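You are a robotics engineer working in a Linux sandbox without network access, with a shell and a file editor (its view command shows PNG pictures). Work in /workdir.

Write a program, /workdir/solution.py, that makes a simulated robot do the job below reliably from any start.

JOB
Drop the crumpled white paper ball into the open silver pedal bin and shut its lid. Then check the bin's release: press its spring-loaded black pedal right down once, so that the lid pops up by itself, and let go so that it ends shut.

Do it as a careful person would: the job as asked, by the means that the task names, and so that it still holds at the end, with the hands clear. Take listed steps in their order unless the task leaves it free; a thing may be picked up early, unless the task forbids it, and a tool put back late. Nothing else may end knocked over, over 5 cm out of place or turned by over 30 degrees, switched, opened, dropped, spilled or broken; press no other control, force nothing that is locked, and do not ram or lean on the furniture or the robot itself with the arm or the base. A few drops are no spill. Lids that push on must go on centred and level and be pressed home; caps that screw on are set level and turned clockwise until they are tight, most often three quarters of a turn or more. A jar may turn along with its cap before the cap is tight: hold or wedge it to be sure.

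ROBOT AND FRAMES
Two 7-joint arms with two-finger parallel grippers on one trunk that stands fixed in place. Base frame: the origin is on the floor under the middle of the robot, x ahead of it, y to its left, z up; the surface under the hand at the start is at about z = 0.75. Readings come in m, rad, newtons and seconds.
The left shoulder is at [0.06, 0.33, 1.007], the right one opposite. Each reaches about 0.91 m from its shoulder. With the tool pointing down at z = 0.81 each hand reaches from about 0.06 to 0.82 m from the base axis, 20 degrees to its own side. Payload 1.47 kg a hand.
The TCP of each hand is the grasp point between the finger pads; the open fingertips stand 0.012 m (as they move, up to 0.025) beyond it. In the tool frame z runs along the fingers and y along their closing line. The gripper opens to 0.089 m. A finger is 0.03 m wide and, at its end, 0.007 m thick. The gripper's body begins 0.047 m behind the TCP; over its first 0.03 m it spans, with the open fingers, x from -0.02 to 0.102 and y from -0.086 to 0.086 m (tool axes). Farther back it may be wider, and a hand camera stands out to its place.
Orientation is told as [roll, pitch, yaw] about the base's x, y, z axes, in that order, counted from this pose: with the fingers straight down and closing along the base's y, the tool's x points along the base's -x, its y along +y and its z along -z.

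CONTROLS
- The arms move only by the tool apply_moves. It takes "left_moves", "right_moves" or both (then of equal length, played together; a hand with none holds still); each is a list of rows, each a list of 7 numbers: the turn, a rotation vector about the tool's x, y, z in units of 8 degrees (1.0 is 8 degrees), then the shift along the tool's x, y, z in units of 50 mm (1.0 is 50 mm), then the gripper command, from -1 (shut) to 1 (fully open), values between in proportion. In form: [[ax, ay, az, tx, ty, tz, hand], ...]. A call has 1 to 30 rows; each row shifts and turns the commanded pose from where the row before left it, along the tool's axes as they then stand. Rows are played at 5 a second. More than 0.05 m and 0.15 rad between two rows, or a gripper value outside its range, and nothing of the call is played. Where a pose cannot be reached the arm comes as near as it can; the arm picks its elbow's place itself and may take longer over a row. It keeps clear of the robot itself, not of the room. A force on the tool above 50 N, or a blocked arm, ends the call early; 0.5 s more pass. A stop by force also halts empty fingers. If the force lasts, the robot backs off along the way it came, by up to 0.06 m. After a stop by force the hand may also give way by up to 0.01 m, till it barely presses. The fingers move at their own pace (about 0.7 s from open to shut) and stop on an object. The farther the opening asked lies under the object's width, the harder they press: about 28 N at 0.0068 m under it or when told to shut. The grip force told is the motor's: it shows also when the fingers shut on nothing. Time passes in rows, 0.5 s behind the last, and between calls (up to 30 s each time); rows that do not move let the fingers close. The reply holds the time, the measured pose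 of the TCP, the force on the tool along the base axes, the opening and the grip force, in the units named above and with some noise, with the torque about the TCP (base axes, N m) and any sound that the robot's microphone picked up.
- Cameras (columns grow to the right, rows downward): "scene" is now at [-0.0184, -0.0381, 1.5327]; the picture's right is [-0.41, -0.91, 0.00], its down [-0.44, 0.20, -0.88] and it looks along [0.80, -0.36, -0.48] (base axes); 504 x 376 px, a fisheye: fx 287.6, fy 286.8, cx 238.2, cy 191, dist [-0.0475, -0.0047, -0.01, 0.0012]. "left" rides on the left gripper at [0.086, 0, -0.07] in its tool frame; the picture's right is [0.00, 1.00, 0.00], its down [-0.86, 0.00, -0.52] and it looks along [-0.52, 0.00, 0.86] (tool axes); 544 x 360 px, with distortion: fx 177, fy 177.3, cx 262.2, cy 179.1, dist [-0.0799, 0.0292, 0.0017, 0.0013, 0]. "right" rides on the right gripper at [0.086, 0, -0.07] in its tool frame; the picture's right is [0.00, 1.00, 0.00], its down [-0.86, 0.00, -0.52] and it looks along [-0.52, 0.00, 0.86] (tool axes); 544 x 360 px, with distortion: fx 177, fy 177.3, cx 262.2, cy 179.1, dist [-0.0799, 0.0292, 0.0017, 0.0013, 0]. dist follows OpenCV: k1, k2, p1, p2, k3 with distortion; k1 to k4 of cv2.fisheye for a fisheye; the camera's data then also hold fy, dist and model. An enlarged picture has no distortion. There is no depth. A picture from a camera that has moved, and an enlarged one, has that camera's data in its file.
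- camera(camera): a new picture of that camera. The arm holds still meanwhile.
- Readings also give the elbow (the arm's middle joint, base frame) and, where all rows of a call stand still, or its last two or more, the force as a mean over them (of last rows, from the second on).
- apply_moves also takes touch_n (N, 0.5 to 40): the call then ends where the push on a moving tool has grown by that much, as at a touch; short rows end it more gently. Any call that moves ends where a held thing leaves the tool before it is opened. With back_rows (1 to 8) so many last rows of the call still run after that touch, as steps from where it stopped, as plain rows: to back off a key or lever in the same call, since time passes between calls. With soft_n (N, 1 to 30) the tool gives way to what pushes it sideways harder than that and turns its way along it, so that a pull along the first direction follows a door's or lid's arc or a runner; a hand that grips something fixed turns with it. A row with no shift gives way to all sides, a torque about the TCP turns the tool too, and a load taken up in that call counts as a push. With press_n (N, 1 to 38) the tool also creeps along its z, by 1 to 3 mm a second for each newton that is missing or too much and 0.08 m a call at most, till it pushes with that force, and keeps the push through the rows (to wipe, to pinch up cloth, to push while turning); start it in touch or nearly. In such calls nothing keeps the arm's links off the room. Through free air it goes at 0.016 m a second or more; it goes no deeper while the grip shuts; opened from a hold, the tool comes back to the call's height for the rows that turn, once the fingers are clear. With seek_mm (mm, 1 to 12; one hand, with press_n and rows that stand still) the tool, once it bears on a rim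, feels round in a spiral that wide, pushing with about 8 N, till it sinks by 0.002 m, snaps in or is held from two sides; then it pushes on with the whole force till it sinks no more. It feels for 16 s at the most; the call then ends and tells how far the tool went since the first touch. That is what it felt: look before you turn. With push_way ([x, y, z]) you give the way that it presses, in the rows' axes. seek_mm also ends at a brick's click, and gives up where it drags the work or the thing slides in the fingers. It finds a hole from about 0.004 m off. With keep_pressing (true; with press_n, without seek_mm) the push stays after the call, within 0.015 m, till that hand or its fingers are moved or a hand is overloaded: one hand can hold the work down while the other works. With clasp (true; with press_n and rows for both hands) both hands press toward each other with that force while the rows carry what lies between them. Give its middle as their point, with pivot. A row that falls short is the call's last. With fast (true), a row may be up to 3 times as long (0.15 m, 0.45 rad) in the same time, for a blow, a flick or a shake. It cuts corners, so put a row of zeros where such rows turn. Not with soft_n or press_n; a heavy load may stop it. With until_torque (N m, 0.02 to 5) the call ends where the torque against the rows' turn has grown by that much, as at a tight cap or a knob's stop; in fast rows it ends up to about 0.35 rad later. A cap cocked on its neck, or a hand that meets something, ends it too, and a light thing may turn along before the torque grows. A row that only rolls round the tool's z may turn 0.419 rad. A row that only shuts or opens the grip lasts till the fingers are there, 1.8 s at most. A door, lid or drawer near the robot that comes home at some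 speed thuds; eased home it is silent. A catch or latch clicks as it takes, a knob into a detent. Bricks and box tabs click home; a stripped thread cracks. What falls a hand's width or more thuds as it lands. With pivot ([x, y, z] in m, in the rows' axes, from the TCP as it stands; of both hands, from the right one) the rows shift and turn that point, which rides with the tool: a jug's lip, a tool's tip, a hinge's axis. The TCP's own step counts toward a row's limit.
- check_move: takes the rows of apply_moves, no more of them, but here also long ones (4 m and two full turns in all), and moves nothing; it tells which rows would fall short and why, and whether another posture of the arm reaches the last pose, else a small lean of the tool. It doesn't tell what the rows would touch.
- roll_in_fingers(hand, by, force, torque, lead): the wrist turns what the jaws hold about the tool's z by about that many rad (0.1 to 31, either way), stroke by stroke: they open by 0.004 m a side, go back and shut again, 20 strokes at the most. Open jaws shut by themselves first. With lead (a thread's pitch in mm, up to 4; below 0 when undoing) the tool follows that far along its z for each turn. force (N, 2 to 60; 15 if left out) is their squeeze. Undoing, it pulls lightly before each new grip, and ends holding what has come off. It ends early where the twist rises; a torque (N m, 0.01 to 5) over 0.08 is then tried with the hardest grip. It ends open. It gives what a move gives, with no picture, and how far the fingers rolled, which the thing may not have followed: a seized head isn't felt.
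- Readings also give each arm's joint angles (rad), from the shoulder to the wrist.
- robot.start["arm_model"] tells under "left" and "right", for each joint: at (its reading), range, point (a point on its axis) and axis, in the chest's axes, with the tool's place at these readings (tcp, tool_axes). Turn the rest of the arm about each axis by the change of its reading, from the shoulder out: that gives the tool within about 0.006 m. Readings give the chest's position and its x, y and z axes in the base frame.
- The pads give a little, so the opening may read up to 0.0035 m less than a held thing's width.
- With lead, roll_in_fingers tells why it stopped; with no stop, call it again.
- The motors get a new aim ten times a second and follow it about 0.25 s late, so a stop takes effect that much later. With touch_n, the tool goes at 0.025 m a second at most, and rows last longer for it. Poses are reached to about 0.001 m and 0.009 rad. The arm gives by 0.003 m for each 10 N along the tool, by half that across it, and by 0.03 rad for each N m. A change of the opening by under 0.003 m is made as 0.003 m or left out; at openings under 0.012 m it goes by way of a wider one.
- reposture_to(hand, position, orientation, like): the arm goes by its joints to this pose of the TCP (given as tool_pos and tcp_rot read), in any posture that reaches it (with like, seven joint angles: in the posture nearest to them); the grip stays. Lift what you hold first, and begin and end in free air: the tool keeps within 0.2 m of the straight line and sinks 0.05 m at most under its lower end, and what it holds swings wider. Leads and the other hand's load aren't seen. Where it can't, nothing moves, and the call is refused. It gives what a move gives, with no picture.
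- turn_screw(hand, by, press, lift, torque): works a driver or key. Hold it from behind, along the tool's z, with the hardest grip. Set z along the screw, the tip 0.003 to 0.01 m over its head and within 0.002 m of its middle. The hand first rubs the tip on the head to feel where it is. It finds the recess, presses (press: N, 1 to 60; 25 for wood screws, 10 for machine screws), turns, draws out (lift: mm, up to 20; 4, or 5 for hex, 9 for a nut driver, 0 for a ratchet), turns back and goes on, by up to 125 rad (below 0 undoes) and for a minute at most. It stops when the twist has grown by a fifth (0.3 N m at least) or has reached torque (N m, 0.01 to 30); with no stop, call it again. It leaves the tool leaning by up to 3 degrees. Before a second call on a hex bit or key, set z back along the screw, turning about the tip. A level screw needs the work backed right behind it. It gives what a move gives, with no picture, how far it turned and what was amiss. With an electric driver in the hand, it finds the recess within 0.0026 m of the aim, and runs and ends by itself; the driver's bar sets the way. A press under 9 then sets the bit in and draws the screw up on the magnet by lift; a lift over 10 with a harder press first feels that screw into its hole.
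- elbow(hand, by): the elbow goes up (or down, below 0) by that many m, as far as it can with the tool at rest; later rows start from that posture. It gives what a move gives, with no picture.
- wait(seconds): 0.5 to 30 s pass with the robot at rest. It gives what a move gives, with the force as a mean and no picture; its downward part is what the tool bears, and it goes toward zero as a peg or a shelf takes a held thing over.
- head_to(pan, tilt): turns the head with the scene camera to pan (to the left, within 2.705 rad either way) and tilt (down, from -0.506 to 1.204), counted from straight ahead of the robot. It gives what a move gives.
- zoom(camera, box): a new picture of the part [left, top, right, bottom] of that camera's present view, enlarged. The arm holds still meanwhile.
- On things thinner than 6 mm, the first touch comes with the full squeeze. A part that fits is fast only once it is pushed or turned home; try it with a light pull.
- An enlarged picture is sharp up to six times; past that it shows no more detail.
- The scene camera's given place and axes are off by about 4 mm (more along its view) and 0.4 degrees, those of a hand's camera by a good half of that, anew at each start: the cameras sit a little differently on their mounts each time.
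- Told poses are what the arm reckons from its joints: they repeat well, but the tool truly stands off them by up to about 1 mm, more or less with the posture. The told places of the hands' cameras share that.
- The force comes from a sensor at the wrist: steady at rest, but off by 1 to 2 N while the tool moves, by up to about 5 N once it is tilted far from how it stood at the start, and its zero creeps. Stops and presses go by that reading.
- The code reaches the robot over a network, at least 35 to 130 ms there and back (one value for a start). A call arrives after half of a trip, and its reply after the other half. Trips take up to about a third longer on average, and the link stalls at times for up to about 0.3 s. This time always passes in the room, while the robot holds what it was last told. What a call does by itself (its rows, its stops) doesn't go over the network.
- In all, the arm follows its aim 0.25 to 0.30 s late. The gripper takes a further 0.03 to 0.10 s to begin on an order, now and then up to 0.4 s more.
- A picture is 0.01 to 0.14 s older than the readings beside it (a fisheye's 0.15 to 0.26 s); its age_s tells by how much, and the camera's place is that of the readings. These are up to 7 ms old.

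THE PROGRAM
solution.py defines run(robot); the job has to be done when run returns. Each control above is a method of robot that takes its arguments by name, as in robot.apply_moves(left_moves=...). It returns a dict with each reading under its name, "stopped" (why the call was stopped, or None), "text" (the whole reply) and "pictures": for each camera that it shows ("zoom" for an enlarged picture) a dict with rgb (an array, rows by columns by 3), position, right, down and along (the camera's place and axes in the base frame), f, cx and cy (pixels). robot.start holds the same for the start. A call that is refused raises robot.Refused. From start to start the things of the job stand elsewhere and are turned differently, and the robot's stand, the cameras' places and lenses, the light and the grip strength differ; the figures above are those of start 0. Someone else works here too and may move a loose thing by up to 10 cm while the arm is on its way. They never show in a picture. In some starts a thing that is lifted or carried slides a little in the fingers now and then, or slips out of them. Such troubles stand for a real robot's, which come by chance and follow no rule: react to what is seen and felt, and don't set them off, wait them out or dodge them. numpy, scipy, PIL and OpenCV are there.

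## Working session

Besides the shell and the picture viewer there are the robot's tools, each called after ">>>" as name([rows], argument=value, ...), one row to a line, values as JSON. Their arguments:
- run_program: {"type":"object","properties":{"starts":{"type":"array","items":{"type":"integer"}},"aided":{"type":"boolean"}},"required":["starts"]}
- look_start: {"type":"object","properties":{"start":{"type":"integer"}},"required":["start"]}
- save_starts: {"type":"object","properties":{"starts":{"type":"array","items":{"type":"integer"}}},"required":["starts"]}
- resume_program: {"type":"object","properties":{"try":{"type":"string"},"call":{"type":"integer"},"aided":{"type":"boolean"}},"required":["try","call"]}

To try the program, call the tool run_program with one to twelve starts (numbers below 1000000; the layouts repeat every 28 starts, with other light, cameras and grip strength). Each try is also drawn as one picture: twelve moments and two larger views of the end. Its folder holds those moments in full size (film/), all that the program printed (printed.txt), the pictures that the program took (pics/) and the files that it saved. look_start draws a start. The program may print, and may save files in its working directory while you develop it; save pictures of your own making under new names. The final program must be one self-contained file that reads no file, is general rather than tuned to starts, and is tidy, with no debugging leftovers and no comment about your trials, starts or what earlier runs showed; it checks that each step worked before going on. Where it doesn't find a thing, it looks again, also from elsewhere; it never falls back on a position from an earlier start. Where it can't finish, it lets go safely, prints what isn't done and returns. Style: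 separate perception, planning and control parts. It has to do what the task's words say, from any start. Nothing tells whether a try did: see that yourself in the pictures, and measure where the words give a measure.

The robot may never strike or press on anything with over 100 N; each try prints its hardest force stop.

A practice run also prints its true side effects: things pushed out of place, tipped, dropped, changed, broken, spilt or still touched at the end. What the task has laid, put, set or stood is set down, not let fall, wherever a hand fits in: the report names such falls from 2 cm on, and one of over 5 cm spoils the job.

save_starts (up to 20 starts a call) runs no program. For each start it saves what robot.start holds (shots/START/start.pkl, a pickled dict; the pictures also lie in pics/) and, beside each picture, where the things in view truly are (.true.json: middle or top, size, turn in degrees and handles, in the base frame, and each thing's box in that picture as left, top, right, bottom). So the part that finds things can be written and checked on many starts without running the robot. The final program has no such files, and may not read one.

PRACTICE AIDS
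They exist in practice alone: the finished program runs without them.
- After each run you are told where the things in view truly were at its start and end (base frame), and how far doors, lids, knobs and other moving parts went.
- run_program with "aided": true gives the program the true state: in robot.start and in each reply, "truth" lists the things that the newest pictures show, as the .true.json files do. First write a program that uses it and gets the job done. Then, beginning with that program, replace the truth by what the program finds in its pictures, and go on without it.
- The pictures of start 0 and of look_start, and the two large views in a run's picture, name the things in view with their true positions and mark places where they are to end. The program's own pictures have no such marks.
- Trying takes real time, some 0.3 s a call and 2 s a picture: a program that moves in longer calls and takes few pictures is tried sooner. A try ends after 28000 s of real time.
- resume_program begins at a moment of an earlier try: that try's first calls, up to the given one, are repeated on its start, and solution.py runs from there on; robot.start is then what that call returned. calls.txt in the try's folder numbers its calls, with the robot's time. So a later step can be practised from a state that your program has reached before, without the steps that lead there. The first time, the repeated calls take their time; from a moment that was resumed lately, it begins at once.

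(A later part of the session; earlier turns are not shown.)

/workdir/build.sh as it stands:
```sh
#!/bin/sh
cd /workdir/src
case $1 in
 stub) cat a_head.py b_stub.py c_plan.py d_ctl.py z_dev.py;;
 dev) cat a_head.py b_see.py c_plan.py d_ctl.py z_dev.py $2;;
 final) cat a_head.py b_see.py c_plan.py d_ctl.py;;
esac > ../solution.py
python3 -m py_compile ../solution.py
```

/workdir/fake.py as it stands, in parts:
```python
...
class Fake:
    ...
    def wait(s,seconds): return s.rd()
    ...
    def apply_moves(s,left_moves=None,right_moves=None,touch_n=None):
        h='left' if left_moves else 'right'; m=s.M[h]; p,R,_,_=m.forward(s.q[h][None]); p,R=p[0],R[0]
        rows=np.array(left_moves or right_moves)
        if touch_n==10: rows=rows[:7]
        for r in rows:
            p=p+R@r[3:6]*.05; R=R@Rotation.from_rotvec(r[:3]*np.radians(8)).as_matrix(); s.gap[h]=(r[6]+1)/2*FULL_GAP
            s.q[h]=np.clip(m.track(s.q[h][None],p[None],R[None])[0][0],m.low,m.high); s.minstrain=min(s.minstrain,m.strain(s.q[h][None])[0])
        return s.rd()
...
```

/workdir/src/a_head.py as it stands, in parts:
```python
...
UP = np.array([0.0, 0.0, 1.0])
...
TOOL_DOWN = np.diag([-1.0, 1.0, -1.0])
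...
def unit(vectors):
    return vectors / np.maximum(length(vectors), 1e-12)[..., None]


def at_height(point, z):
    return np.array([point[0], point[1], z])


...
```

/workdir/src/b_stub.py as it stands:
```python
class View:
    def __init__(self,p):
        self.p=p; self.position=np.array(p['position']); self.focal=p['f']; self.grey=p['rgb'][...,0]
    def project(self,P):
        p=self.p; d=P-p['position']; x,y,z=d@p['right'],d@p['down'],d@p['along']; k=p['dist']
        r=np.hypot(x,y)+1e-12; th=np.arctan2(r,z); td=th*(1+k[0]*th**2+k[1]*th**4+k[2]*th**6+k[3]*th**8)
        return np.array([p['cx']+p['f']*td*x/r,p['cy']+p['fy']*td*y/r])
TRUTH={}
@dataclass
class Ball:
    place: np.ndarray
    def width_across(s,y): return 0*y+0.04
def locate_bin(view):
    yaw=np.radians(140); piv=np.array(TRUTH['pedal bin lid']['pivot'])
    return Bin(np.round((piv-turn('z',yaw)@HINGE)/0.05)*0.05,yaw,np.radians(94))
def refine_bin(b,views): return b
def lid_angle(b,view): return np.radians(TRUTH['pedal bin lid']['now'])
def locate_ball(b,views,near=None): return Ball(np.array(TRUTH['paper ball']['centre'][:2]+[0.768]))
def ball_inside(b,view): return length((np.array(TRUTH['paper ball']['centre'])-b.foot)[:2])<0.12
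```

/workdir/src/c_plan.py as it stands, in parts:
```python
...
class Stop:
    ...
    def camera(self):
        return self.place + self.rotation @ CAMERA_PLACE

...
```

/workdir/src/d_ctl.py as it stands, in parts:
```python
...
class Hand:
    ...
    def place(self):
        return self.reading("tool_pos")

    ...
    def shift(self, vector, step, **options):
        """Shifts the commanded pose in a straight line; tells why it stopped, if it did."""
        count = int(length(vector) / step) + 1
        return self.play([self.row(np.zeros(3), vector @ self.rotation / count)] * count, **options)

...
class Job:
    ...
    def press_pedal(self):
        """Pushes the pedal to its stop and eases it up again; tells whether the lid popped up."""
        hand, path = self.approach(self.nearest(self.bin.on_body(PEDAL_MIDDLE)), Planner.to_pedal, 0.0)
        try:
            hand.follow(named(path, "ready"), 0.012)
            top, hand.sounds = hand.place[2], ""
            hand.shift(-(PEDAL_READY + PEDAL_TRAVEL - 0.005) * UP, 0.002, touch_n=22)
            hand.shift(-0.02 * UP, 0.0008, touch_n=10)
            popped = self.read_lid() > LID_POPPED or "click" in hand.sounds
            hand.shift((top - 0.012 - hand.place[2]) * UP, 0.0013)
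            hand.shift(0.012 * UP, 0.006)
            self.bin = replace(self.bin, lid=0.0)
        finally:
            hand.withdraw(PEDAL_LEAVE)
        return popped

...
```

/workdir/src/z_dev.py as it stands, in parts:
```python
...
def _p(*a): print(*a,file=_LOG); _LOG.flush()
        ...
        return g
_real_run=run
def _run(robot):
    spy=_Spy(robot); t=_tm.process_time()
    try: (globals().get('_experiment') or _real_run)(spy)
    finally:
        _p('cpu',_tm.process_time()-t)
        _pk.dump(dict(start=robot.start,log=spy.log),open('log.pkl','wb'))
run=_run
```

View /workdir/runs/012_start23/film.png

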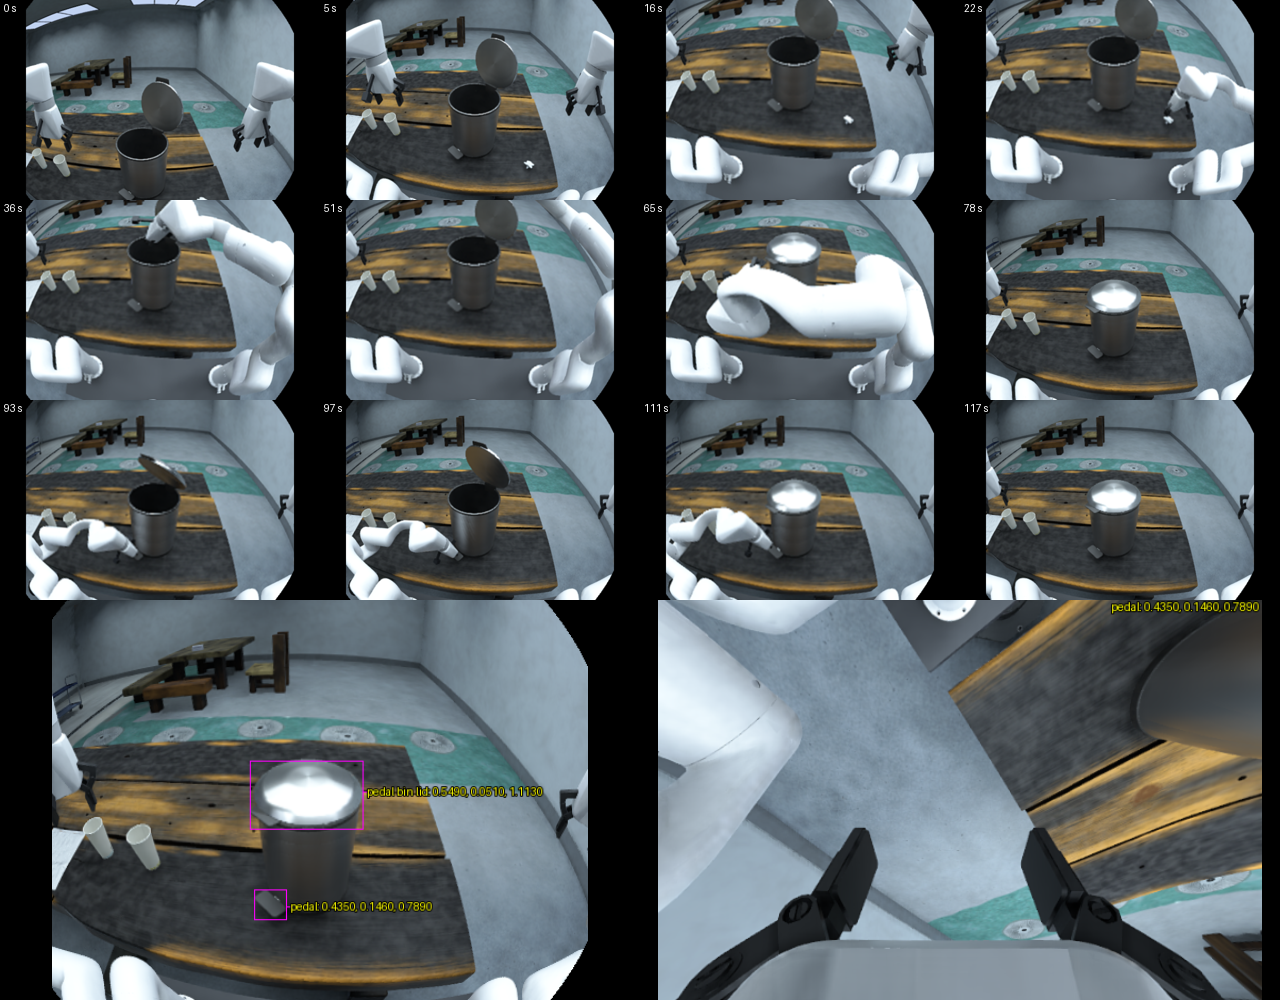

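```bash
cd /workdir && cut -c1-260 runs/012_start23/trace.txt; ls runs/012_start23 runs/012_start23/film; cat runs/012_start23/printed.txt
```

```text
1 head_to  bin_the_ball/find_bin/towards  {'ball': [0.389, -0.277, 0.763], ' lid': 94.0, 'edal': -0.0}
2 wait  bin_the_ball/find_bin/towards  {'ball': [0.389, -0.277, 0.763], ' lid': 94.0, 'edal': -0.0}
3 camera scene bin_the_ball/find_bin/towards  {'ball': [0.389, -0.277, 0.763], ' lid': 94.0, 'edal': -0.0}
4 head_to  find_bin/close_up/towards  {'ball': [0.389, -0.277, 0.763], ' lid': 94.0, 'edal': -0.0}
5 wait  find_bin/close_up/towards  {'ball': [0.389, -0.277, 0.763], ' lid': 94.0, 'edal': -0.0}
6 camera scene find_bin/close_up/towards  {'ball': [0.389, -0.277, 0.763], ' lid': 94.0, 'edal': -0.0}
7 zoom scene bin_the_ball/find_bin/close_up  {'ball': [0.389, -0.277, 0.763], ' lid': 94.0, 'edal': -0.0}
8 head_to  find_ball/lookouts/towards  {'ball': [0.389, -0.277, 0.763], ' lid': 94.0, 'edal': -0.0}
9 wait  find_ball/lookouts/towards  {'ball': [0.389, -0.277, 0.763], ' lid': 94.0, 'edal': -0.0}
10 camera scene find_ball/lookouts/towards  {'ball': [0.389, -0.277, 0.763], ' lid': 94.0, 'edal': -0.0}
11 camera left find_ball/lookouts/of_hand  {'ball': [0.389, -0.277, 0.763], ' lid': 94.0, 'edal': -0.0}
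12 check every row is in reach
13 15.7 approach/rest/follow l 7 [0.2803, 0.4812, 1.2301] F [0.3, 0.0, -0.1] gap 0.0887 q [1.18, -1.02, -0.55, 1.66, -0.65, 2.32, -2.13]  {'ball': [0.389, -0.277, 0.763], ' lid': 94.0, 'edal': -0.0}
14 check every row is in reach
15 21.8 hover_over_ball/approach/follow r 15 [0.3885, -0.2742, 0.8635] F [0.1, -0.1, 0.0] gap 0.0887 q [1.41, -0.82, -1.21, 2.6, -0.87, 1.11, -2.8]  {'ball': [0.389, -0.277, 0.763], ' lid': 94.0, 'edal': -0.0}
16 camera right hover_over_ball/sight_ball/of_hand  {'ball': [0.389, -0.277, 0.763], ' lid': 94.0, 'edal': -0.0}
17 23.2 bin_the_ball/pick/follow r 3 [0.3849, -0.2807, 0.8187] F [0.1, -0.2, 0.0] gap 0.0887 q [1.45, -0.76, -1.36, 2.66, -0.98, 0.96, -2.77]  {'ball': [0.389, -0.277, 0.763], ' lid': 94.0, 'edal': -0.0}
18 camera right pick/sight_ball/of_hand  {'ball': [0.389, -0.277, 0.763], ' lid': 94.0, 'edal': -0.0}
19 26.0 bin_the_ball/pick/follow r 10 [0.3848, -0.2802, 0.7737] F [0.1, 0.0, -0.2] gap 0.0887 q [1.61, -0.7, -1.6, 2.66, -1.08, 0.82, -2.73]  {'ball': [0.389, -0.277, 0.763], ' lid': 94.0, 'edal': -0.0}
20 27.8 bin_the_ball/pick/set_gap r 1 [0.3852, -0.2804, 0.7749] F [-0.6, -0.3, 3.4] gap 0.0325 q [1.6, -0.7, -1.59, 2.66, -1.09, 0.81, -2.72]  {'ball': [0.39, -0.277, 0.764], ' lid': 94.0, 'edal': -0.0}
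21 29.6 pick/withdraw/shift r 6 [0.3847, -0.2807, 0.8342] F [0.1, 0.0, -0.2] gap 0.0325 q [1.41, -0.78, -1.3, 2.65, -0.93, 1.0, -2.8]  {'ball': [0.39, -0.277, 0.823], ' lid': 94.0, 'edal': -0.0}
22 check every row is in reach
23 36.2 bin_the_ball/drop/follow r 23 [0.5433, 0.0672, 1.1608] F [1.7, -0.1, 1.9] gap 0.0325 q [1.24, 0.02, -0.56, 1.78, 0.07, 0.64, -0.89]  {'ball': [0.549, 0.067, 1.149], ' lid': 94.0, 'edal': -0.0}
24 camera right drop/sight_mouth/of_hand  {'ball': [0.549, 0.067, 1.15], ' lid': 94.0, 'edal': -0.0}
25 37.6 bin_the_ball/drop/set_gap r 1 [0.543, 0.0671, 1.161] F [1.8, -0.2, 2.0] gap 0.0887 q [1.24, 0.01, -0.56, 1.78, 0.07, 0.64, -0.89] {'heard': 'thud'} {'ball': [0.611, 0.099, 0.787], ' lid': 94.0, 'edal': -0.0}
26 wait  bin_the_ball/drop/pause  {'ball': [0.611, 0.099, 0.787], ' lid': 94.0, 'edal': -0.0}
27 camera right bin_the_ball/drop/of_hand  {'ball': [0.611, 0.099, 0.787], ' lid': 94.0, 'edal': -0.0}
28 check every row is in reach
29 43.2 lead_lid_down/approach/set_gap r 1 [0.543, 0.0672, 1.1609] F [1.6, -0.1, 2.0] gap 0.0485 q [1.24, 0.01, -0.56, 1.78, 0.07, 0.64, -0.89]  {'ball': [0.611, 0.099, 0.787], ' lid': 94.0, 'edal': -0.0}
30 46.9 lead_lid_down/approach/follow r 14 [0.5816, -0.1064, 1.4119] F [2.0, 0.0, 3.0] gap 0.0485 q [1.19, -0.27, -0.69, 1.58, 0.08, 0.64, -0.46]  {'ball': [0.611, 0.099, 0.787], ' lid': 94.0, 'edal': -0.0}
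31 51.0 shut_lid/lead_lid_down/follow r 17 [0.6435, -0.0591, 1.3786] F [2.3, 0.0, 3.3] gap 0.0485 q [1.23, 0.02, -0.86, 1.44, 0.49, 0.59, -0.7]  {'ball': [0.611, 0.099, 0.787], ' lid': 94.0, 'edal': -0.0}
32 58.4 shut_lid/lead_lid_down/follow r 30 [0.4317, 0.137, 1.1746] F [1.1, 1.1, 4.3] gap 0.0485 q [1.41, 0.07, -0.2, 1.78, -1.25, 1.16, 0.37]  {'ball': [0.611, 0.099, 0.787], ' lid': 9.4, 'edal': -0.0}
33 59.4 shut_lid/lead_lid_down/follow r 2 [0.4266, 0.1425, 1.1496] F [2.1, 0.1, 4.2] gap 0.0485 q [1.42, 0.12, -0.18, 1.79, -1.29, 1.22, 0.42]  {'ball': [0.611, 0.099, 0.787], ' lid': 3.9, 'edal': -0.0}
34 63.2 shut_lid/lead_lid_down/follow r 11 [0.4249, 0.1475, 1.1078] F [2.1, 0.3, 5.6] gap 0.0485 q [1.43, 0.22, -0.17, 1.8, -1.34, 1.29, 0.48]  {'ball': [0.611, 0.099, 0.787], ' lid': -0.0, 'edal': -0.0}
35 65.0 lead_lid_down/withdraw/shift r 6 [0.3576, 0.1563, 1.1278] F [2.2, 0.3, 5.7] gap 0.0485 q [1.51, 0.18, -0.09, 1.78, -1.29, 1.44, 0.47]  {'ball': [0.611, 0.099, 0.787], ' lid': -0.0, 'edal': -0.0}
36 check every row is in reach
37 74.5 clear_hands/rest/follow r 25 [0.2764, -0.4808, 1.2295] F [-0.1, 0.3, 0.0] gap 0.0485 q [1.52, -1.18, -0.43, 1.62, -0.75, 2.53, -1.84]  {'ball': [0.611, 0.099, 0.787], ' lid': -0.0, 'edal': -0.0}
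38 75.7 clear_hands/rest/set_gap r 1 [0.2766, -0.4808, 1.2293] F [0.0, 0.1, 0.0] gap 0.0883 q [1.52, -1.18, -0.43, 1.62, -0.75, 2.53, -1.84]  {'ball': [0.611, 0.099, 0.787], ' lid': -0.0, 'edal': -0.0}
39 head_to  read_lid/close_up/towards  {'ball': [0.611, 0.099, 0.787], ' lid': -0.0, 'edal': -0.0}
40 wait  read_lid/close_up/towards  {'ball': [0.611, 0.099, 0.787], ' lid': -0.0, 'edal': -0.0}
41 camera scene read_lid/close_up/towards  {'ball': [0.611, 0.099, 0.787], ' lid': -0.0, 'edal': -0.0}
42 zoom scene shut_lid/read_lid/close_up  {'ball': [0.611, 0.099, 0.787], ' lid': -0.0, 'edal': -0.0}
43 check every row is in reach
44 82.5 press_pedal/approach/set_gap l 1 [0.2801, 0.4811, 1.2297] F [-0.1, 0.1, 0.1] gap 0.0 q [1.18, -1.02, -0.54, 1.66, -0.65, 2.32, -2.14]  {'ball': [0.611, 0.099, 0.787], ' lid': -0.0, 'edal': -0.0}
45 86.3 press_pedal/approach/follow l 16 [0.4089, 0.1654, 0.8973] F [0.0, 0.0, -0.6] gap 0.0 q [1.74, -1.42, -1.23, 2.67, -1.45, 1.28, -2.43]  {'ball': [0.611, 0.099, 0.787], ' lid': -0.0, 'edal': -0.0}
46 88.0 check_release/press_pedal/follow l 5 [0.4315, 0.1539, 0.843] F [-0.2, 0.0, -0.6] gap 0.0 q [1.82, -1.41, -1.45, 2.64, -1.67, 1.18, -2.38]  {'ball': [0.611, 0.099, 0.787], ' lid': -0.0, 'edal': -0.0}
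47 93.4 check_release/press_pedal/shift l 24 [0.4319, 0.1538, 0.8009] F [-0.3, -0.6, 8.3] gap 0.0 q [1.83, -1.42, -1.6, 2.64, -1.82, 1.11, -2.35] {'heard': 'click'} {'ball': [0.611, 0.099, 0.787], ' lid': 50.2, 'edal': 4.8}
48 97.3 check_release/press_pedal/shift l 26 [0.4318, 0.1534, 0.7936] F [-0.8, 0.8, 1.9] gap 0.0 q [1.84, -1.42, -1.62, 2.64, -1.84, 1.12, -2.35] {'stopped': "stopped in row 17 (left hand): the force on the tool changed by as much as was asked; the commanded p
49 camera scene read_lid/close_up/towards  {'ball': [0.611, 0.099, 0.787], ' lid': 67.0, 'edal': 6.4}
50 zoom scene press_pedal/read_lid/close_up  {'ball': [0.611, 0.099, 0.787], ' lid': 66.9, 'edal': 6.4}
51 104.0 check_release/press_pedal/shift l 29 [0.4309, 0.155, 0.8305] F [-0.1, 0.0, -0.7] gap 0.0 q [1.82, -1.41, -1.49, 2.65, -1.71, 1.15, -2.38] {'heard': 'thud'} {'ball': [0.611, 0.099, 0.787], ' lid': -0.0, 'edal': -0.0}
52 105.3 check_release/press_pedal/shift l 3 [0.4306, 0.1547, 0.8426] F [0.0, 0.1, -0.9] gap 0.0 q [1.81, -1.4, -1.45, 2.64, -1.67, 1.17, -2.39]  {'ball': [0.611, 0.099, 0.787], ' lid': -0.0, 'edal': -0.0}
53 106.9 press_pedal/withdraw/shift l 5 [0.4114, 0.1691, 0.8974] F [0.2, 0.0, -0.8] gap 0.0 q [1.71, -1.41, -1.23, 2.68, -1.46, 1.24, -2.44]  {'ball': [0.611, 0.099, 0.787], ' lid': -0.0, 'edal': -0.0}
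54 check every row is in reach
55 115.0 clear_hands/rest/follow l 17 [0.2807, 0.4799, 1.2308] F [-0.2, 0.2, -0.3] gap 0.0 q [1.11, -0.98, -0.56, 1.66, -0.62, 2.28, -2.19]  {'ball': [0.611, 0.099, 0.787], ' lid': -0.0, 'edal': -0.0}
56 116.6 clear_hands/rest/set_gap l 1 [0.2807, 0.4799, 1.2309] F [-0.2, 0.2, -0.2] gap 0.0887 q [1.11, -0.98, -0.56, 1.66, -0.62, 2.28, -2.19]  {'ball': [0.611, 0.099, 0.787], ' lid': -0.0, 'edal': -0.0}
57 camera scene read_lid/close_up/towards  {'ball': [0.611, 0.099, 0.787], ' lid': -0.0, 'edal': -0.0}
58 zoom scene check_release/read_lid/close_up  {'ball': [0.611, 0.099, 0.787], ' lid': -0.0, 'edal': -0.0}
cpu 22.136298713000002
runs/012_start23:
calls.txt
film
film.png
log.pkl
pics
printed.txt
solution.py
trace.txt

runs/012_start23/film:
00_0s.png
01_5s.png
02_16s.png
03_22s.png
04_36s.png
05_51s.png
06_65s.png
07_78s.png
08_93s.png
09_97s.png
10_111s.png
11_117s.png
Done: dropping the ball into the bin.
Done: shutting the lid.
Done: checking the pedal.
```

```bash
cd /workdir && mkdir -p v && ls shots/0 shots/0/pics && python3 -c "
import cv2,numpy as np,pickle
ims=[]
for s in range(28):
    st=pickle.load(open(f'shots/{s}/start.pkl','rb'))
    im=st['pictures']['left']['rgb'][:,:,::-1].copy()
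    im=cv2.resize(im,(340,225),interpolation=cv2.INTER_AREA)
    cv2.putText(im,str(s),(5,20),0,0.7,(0,255,255),2)
    ims.append(im)
rows=[np.hstack(ims[i:i+4]) for i in range(0,28,4)]
cv2.imwrite('v/a.png',np.vstack(rows))
"; grep -h "thud" runs/012*/trace.txt | cut -c1-70
```

```text
shots/0:
pics
start.pkl

shots/0/pics:
000_left.json
000_left.png
000_left.true.json
000_right.json
000_right.png
000_right.true.json
000_scene.json
000_scene.png
000_scene.true.json
25 37.6 bin_the_ball/drop/set_gap r 1 [0.543, 0.0671, 1.161] F [1.8, -
51 104.0 check_release/press_pedal/shift l 29 [0.4309, 0.155, 0.8305] 
25 38.8 bin_the_ball/drop/set_gap r 1 [0.5898, 0.1219, 1.1605] F [-0.2
51 105.1 check_release/press_pedal/shift l 28 [0.4789, 0.1988, 0.8266]
25 37.4 bin_the_ball/drop/set_gap r 1 [0.5919, 0.1176, 1.1613] F [0.6,
51 105.0 check_release/press_pedal/shift l 28 [0.4789, 0.1984, 0.8292]
25 37.9 bin_the_ball/drop/set_gap r 1 [0.5341, -0.0238, 1.1588] F [0.5
51 104.5 check_release/press_pedal/shift l 30 [0.4267, 0.0536, 0.8288]
28 39.0 bin_the_ball/drop/set_gap r 1 [0.5811, 0.1, 1.1418] F [-0.2, 0
54 102.9 check_release/press_pedal/shift l 29 [0.4763, 0.202, 0.8289] 
28 42.8 bin_the_ball/drop/set_gap r 1 [0.5918, 0.0984, 1.1432] F [0.2,
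54 105.9 check_release/press_pedal/shift l 28 [0.4778, 0.2032, 0.8278]
```

View /workdir/v/a.png

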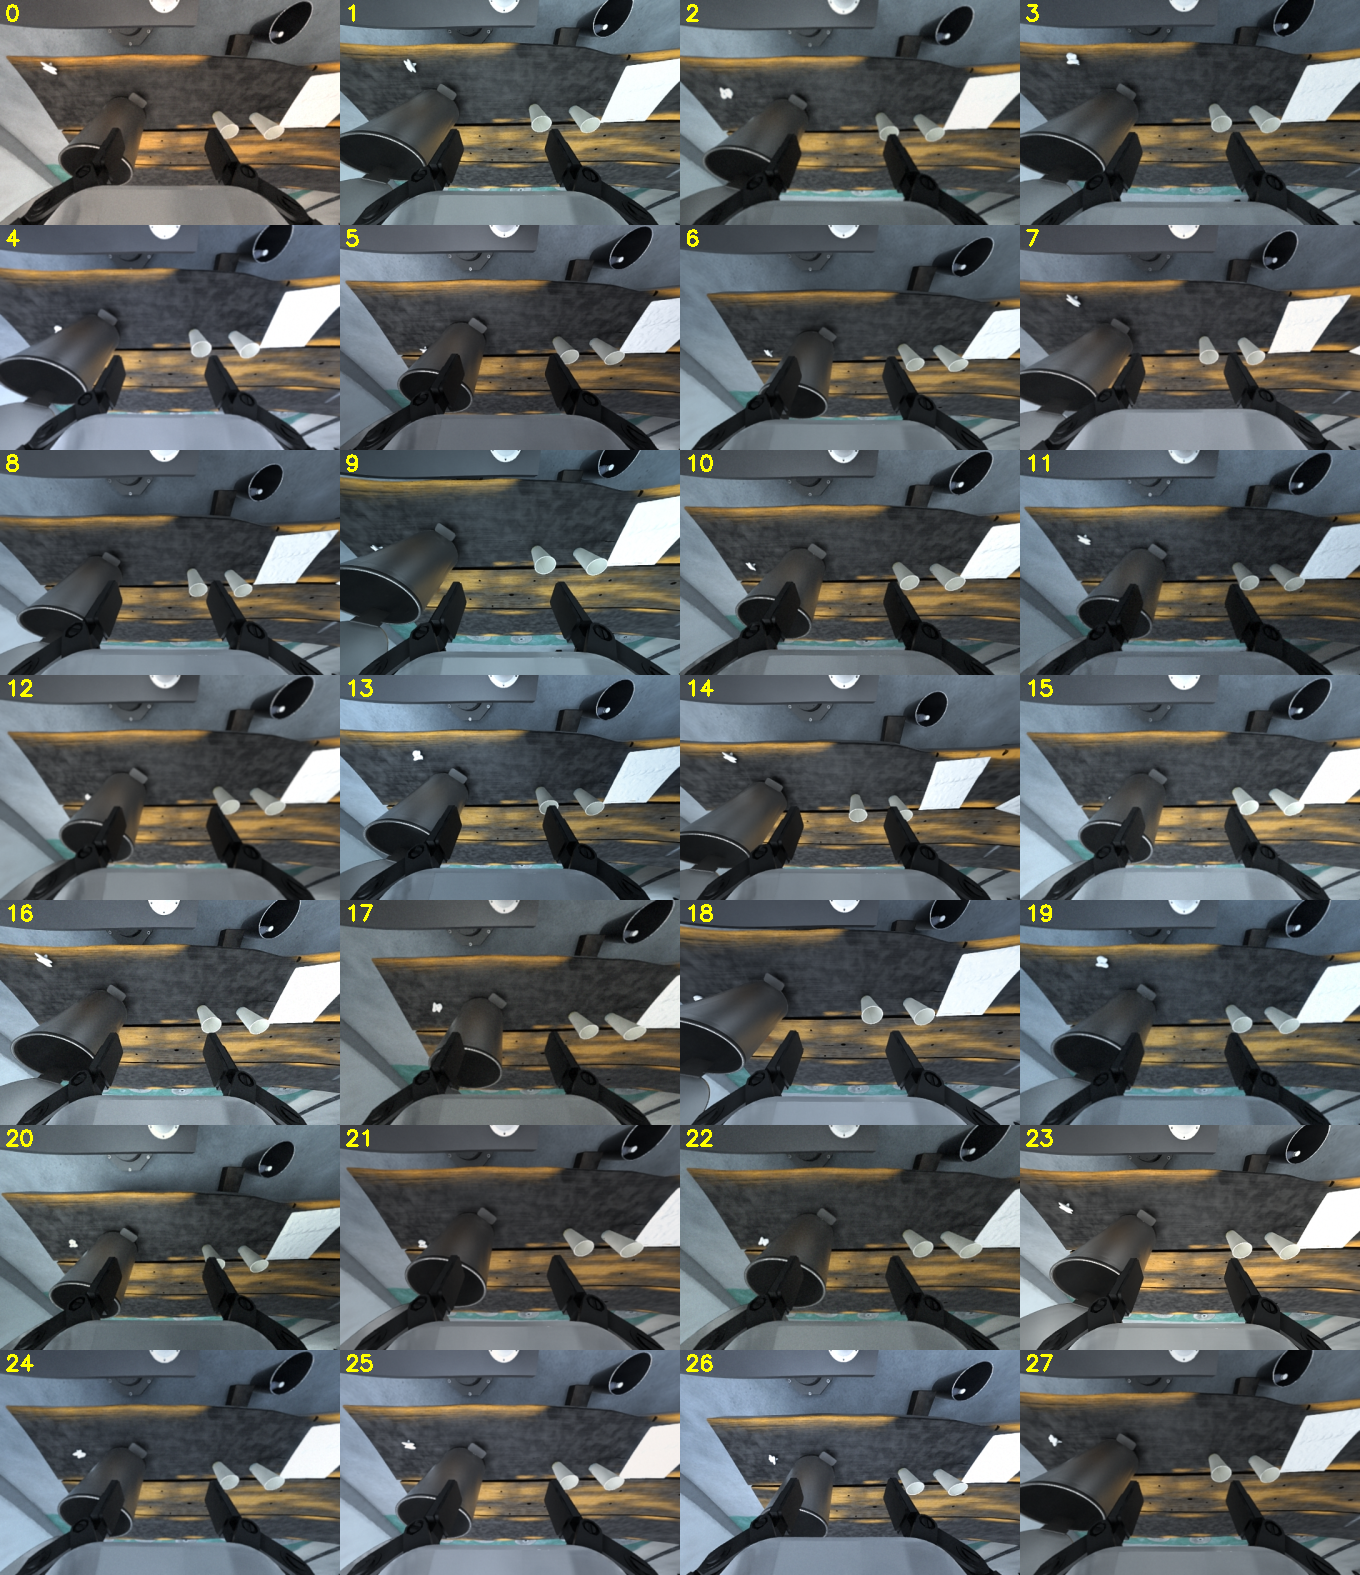

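```bash
cd /workdir && cat > src/x_ease.py <<'EOF'
def _experiment(robot):
    rd=dict(robot.start)
    R=Rotation.from_euler("xyz", [0,0,0]).as_matrix()
    rep=robot.wait(seconds=0.5); rd.update(rep)
    R=Rotation.from_euler("xyz", rd['left_tcp_rot']).as_matrix() @ TOOL_DOWN
    for i in range(14):
        v=(0.0006*UP)@R/0.05
        robot.apply_moves(left_moves=[[0,0,0,*map(float,v),-1]]*5)
EOF
./build.sh dev x_ease.py
```

```text
(no output)
```

>>> resume_program(try="012_start23", call=50, aided=true)

```text
start 23: the program ran to its end; ended at 122 s after 15 calls; force stops 0; side effects: none; picture: runs/013_start23/film.png
truly, at the start (base frame, m): paper ball middle [0.389, -0.277, 0.763], turned 26.0 degrees; pedal bin lid middle [0.663, -0.045, 1.224], turned to 94.0 degrees (shut 0.0, open 94.0); pedal middle [0.435, 0.146, 0.789], turned to -0.0 degrees (shut 0.0, open 6.0)
truly, at the end (base frame, m): paper ball middle [0.611, 0.099, 0.787], turned 171.0 degrees; pedal bin lid middle [0.549, 0.051, 1.113], turned to -0.0 degrees (shut 0.0, open 94.0); pedal middle [0.435, 0.146, 0.789], turned to -0.0 degrees (shut 0.0, open 6.0); pedal bin middle [0.55, 0.05, 0.922], turned -130.0 degrees
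truly, parts that move: pedal bin lid turns from 0 (shut) to 94 (open) degrees: 94 at the start, -0 to 94 on the way, -0 at the end; pedal turns from 0 (shut) to 6 (open) degrees: -0 at the start, -0 to 6.4 on the way, -0 at the end
```

```bash
cd /workdir && sed -E 's/q \[[^]]*\]//; s/.ball.: \[[^]]*\],//' runs/013_start23/trace.txt
```

```text
1 wait  _experiment  { ' lid': 66.3, 'edal': 6.3}
2 100.3 _experiment l 5 [0.4315, 0.1547, 0.7971] F [-0.9, 0.5, 3.0] gap 0.0   { ' lid': 58.7, 'edal': 5.6}
3 102.0 _experiment l 5 [0.4311, 0.1548, 0.8006] F [-1.2, 0.5, 4.4] gap 0.0   { ' lid': 50.5, 'edal': 4.8}
4 103.6 _experiment l 5 [0.4312, 0.1549, 0.8035] F [-1.2, 0.7, 5.5] gap 0.0   { ' lid': 43.6, 'edal': 4.2}
5 105.2 _experiment l 5 [0.4309, 0.1549, 0.8072] F [-1.9, 1.3, 6.6] gap 0.0   { ' lid': 34.8, 'edal': 3.3}
6 106.9 _experiment l 5 [0.431, 0.1551, 0.8099] F [-1.8, 1.1, 7.4] gap 0.0   { ' lid': 29.1, 'edal': 2.8}
7 108.5 _experiment l 5 [0.431, 0.1552, 0.813] F [-1.7, 1.1, 8.1] gap 0.0   { ' lid': 21.5, 'edal': 2.1}
8 110.1 _experiment l 5 [0.4308, 0.1548, 0.8163] F [-2.4, 1.6, 8.5] gap 0.0   { ' lid': 13.8, 'edal': 1.3}
9 111.8 _experiment l 5 [0.431, 0.155, 0.8187] F [-2.1, 1.4, 8.8] gap 0.0   { ' lid': 8.1, 'edal': 0.8}
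10 113.4 _experiment l 5 [0.4311, 0.1548, 0.8211] F [-1.7, 1.3, 8.7] gap 0.0   { ' lid': 2.2, 'edal': 0.2}
11 115.1 _experiment l 5 [0.431, 0.155, 0.8223] F [-0.8, 0.2, 3.7] gap 0.0   { ' lid': -0.0, 'edal': 0.0}
12 116.7 _experiment l 5 [0.431, 0.1552, 0.8224] F [-0.1, 0.2, -0.2] gap 0.0   { ' lid': -0.0, 'edal': 0.0}
13 118.4 _experiment l 5 [0.4306, 0.1546, 0.8251] F [-0.1, 0.2, -0.9] gap 0.0   { ' lid': -0.0, 'edal': -0.0}
14 120.0 _experiment l 5 [0.4304, 0.1549, 0.8277] F [0.0, 0.1, -0.8] gap 0.0   { ' lid': -0.0, 'edal': -0.0}
15 121.7 _experiment l 5 [0.4305, 0.1549, 0.8307] F [-0.1, 0.1, -0.9] gap 0.0   { ' lid': -0.0, 'edal': -0.0}
cpu 0.028277611000000036
```

```bash
cd /workdir && cat > src/x_push.py <<'EOF'
def _experiment(robot):
    rd=dict(robot.start)
    rep=robot.wait(seconds=0.5); rd.update(rep)
    R=Rotation.from_euler("xyz", rd['left_tcp_rot']).as_matrix() @ TOOL_DOWN
    d=unit(at_height(np.array([0.55,0.05,0])-np.array(rd['left_tool_pos']),0))
    v=(0.002*d)@R/0.05
    robot.apply_moves(left_moves=[[0,0,0,*map(float,v),-1]]*25,touch_n=22)
    robot.wait(seconds=1)
    robot.apply_moves(left_moves=[[0,0,0,*map(float,-5*v),-1]]*3)
    robot.camera(camera='scene')
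EOF
./build.sh dev x_push.py
```

```text
(no output)
```

>>> resume_program(try="012_start23", call=46, aided=true)

```text
start 23: the program ran to its end; ended at 98 s after 5 calls; force stops 0; side effects: none; picture: runs/014_start23/film.png
truly, at the start (base frame, m): paper ball middle [0.389, -0.277, 0.763], turned 26.0 degrees; pedal bin lid middle [0.663, -0.045, 1.224], turned to 94.0 degrees (shut 0.0, open 94.0); pedal middle [0.435, 0.146, 0.789], turned to -0.0 degrees (shut 0.0, open 6.0)
truly, at the end (base frame, m): paper ball middle [0.634, 0.078, 0.787], turned 172.0 degrees; pedal bin lid middle [0.574, 0.027, 1.113], turned to -0.0 degrees (shut 0.0, open 94.0); pedal middle [0.457, 0.12, 0.789], turned to -0.0 degrees (shut 0.0, open 6.0); pedal bin middle [0.575, 0.026, 0.923], turned -129.0 degrees
truly, parts that move: pedal bin lid turns from 0 (shut) to 94 (open) degrees: 94 at the start, -0 to 94 on the way, -0 at the end; pedal turns from 0 (shut) to 6 (open) degrees: -0 at the start, -0 to -0 on the way, -0 at the end
```

```bash
cd /workdir && sed -E 's/q \[[^]]*\]//; s/.ball.: \[[^]]*\],//' runs/014_start23/trace.txt
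```

```text
1 wait  _experiment  { ' lid': -0.0, 'edal': -0.0}
2 94.7 _experiment l 25 [0.4662, 0.1226, 0.8428] F [-6.6, 5.3, 1.1] gap 0.0   { ' lid': -0.0, 'edal': -0.0}
3 wait  _experiment  { ' lid': -0.0, 'edal': -0.0}
4 97.7 _experiment l 3 [0.4456, 0.1405, 0.8429] F [-0.1, 0.0, -0.7] gap 0.0   { ' lid': -0.0, 'edal': -0.0}
5 camera scene _experiment  { ' lid': -0.0, 'edal': -0.0}
cpu 0.026986596999999946
```

```bash
cd /workdir && cat > events.py <<'EOF'
import pickle,glob,sys,numpy as np
np.set_printoptions(precision=3,suppress=True)
for d in sorted(sum((glob.glob(f'runs/{p}*') for p in sys.argv[1:]),[])):
    try: L=pickle.load(open(d+'/log.pkl','rb'))
    except Exception as e: continue
    prev={t['name']:t for t in L['start'].get('truth',[])}; out=[]; held=False
    for e in L['log']:
        T=e.get('truth',{})
        for n in ('paper ball','pedal'):
            if n in T and n in prev:
                a,b=np.array(prev[n]['centre']),np.array(T[n]['centre'])
                if n=='pedal' and np.hypot(*(a-b)[:2])>0.006: out.append(f"BIN n={e['n']} {e['stack'][-3:]} {a}->{b}")
                if n=='paper ball' and a[2]<0.775 and b[2]<0.775 and np.hypot(*(a-b)[:2])>0.012: out.append(f"BALL n={e['n']} {e['stack'][-3:]} {a}->{b}")
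        if e['rep'].get('stopped') and 'left the tool' in e['rep']['stopped']: out.append(f"SLIP n={e['n']} {e['stack'][-3:]} {T.get('paper ball',{}).get('centre')}")
        prev.update(T)
    print(d,len(L['log']),*out,sep='\n   ' if out else ' ')
EOF
python3 events.py 007 008 009 011 012
```

```text
runs/007_start0 61
runs/008_start14
   23
   BALL n=22 ['bin_the_ball', 'pick', 'set_gap'] [ 0.389 -0.258  0.763]->[ 0.4   -0.253  0.773]
runs/008_start15 61
runs/008_start17 61
runs/008_start18 61
runs/008_start19 61
runs/008_start21
   23
   SLIP n=23 ['bin_the_ball', 'pick', 'follow'] [0.615, -0.178, 0.762]
runs/008_start26
   25
   SLIP n=25 ['bin_the_ball', 'drop', 'follow'] [0.548, -0.068, 0.762]
runs/008_start3 61
runs/008_start5 23
runs/008_start6 61
runs/008_start8
   23
   BALL n=22 ['bin_the_ball', 'pick', 'set_gap'] [ 0.711 -0.281  0.763]->[ 0.723 -0.283  0.767]
runs/008_start9 61
runs/009_start0
   28
   SLIP n=24 ['_experiment', 'shift'] [0.329, -0.232, 0.763]
runs/009_start1 28
runs/009_start10 28
runs/009_start11 28
runs/009_start12 28
runs/009_start13 28
runs/009_start16
   28
   BALL n=24 ['_experiment', 'shift'] [ 0.282 -0.224  0.764]->[ 0.284 -0.236  0.763]
   SLIP n=24 ['_experiment', 'shift'] [0.284, -0.236, 0.763]
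runs/009_start2 28
runs/009_start20 28
runs/009_start22 28
runs/009_start4
   28
   BALL n=24 ['_experiment', 'shift'] [ 0.525 -0.276  0.765]->[ 0.528 -0.264  0.763]
   SLIP n=24 ['_experiment', 'shift'] [0.528, -0.264, 0.763]
runs/009_start7 28
runs/011_start14 61
runs/011_start21 61
runs/011_start22 61
runs/011_start26 61
runs/011_start5 49
runs/011_start8 61
runs/012_start23 58
runs/012_start24 58
runs/012_start25 58
runs/012_start27 59
runs/012_start28 61
runs/012_start5 61
```

```bash
cd /workdir && python3 - <<'EOF'
p='src/d_ctl.py'; s=open(p).read()
s=s.replace('hand.shift(-0.02 * UP, 0.0008, touch_n=10)','hand.shift(-0.02 * UP, 0.0008, touch_n=8)')
s=s.replace('hand.shift((top - 0.012 - hand.place[2]) * UP, 0.0013)','hand.shift((top - 0.012 - hand.place[2]) * UP, 0.0006)')
open(p,'w').write(s)
p='src/z_dev.py'; s=open(p).read()
s=s.replace("_real_run=run\n","""_real_run=run
def _wrap(name):
    f=getattr(Job,name)
    def g(self,*a,**k):
        r=f(self,*a,**k); _p('   >>',name,r if not isinstance(r,Ball) else r.place); return r
    setattr(Job,name,g)
for _n in ('sight_ball','sight_mouth','find_ball','read_lid','sight_bin','follow_bin'):
    if hasattr(Job,_n): _wrap(_n)
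""")
open(p,'w').write(s)
EOF
./build.sh dev
```

```text
(no output)
```

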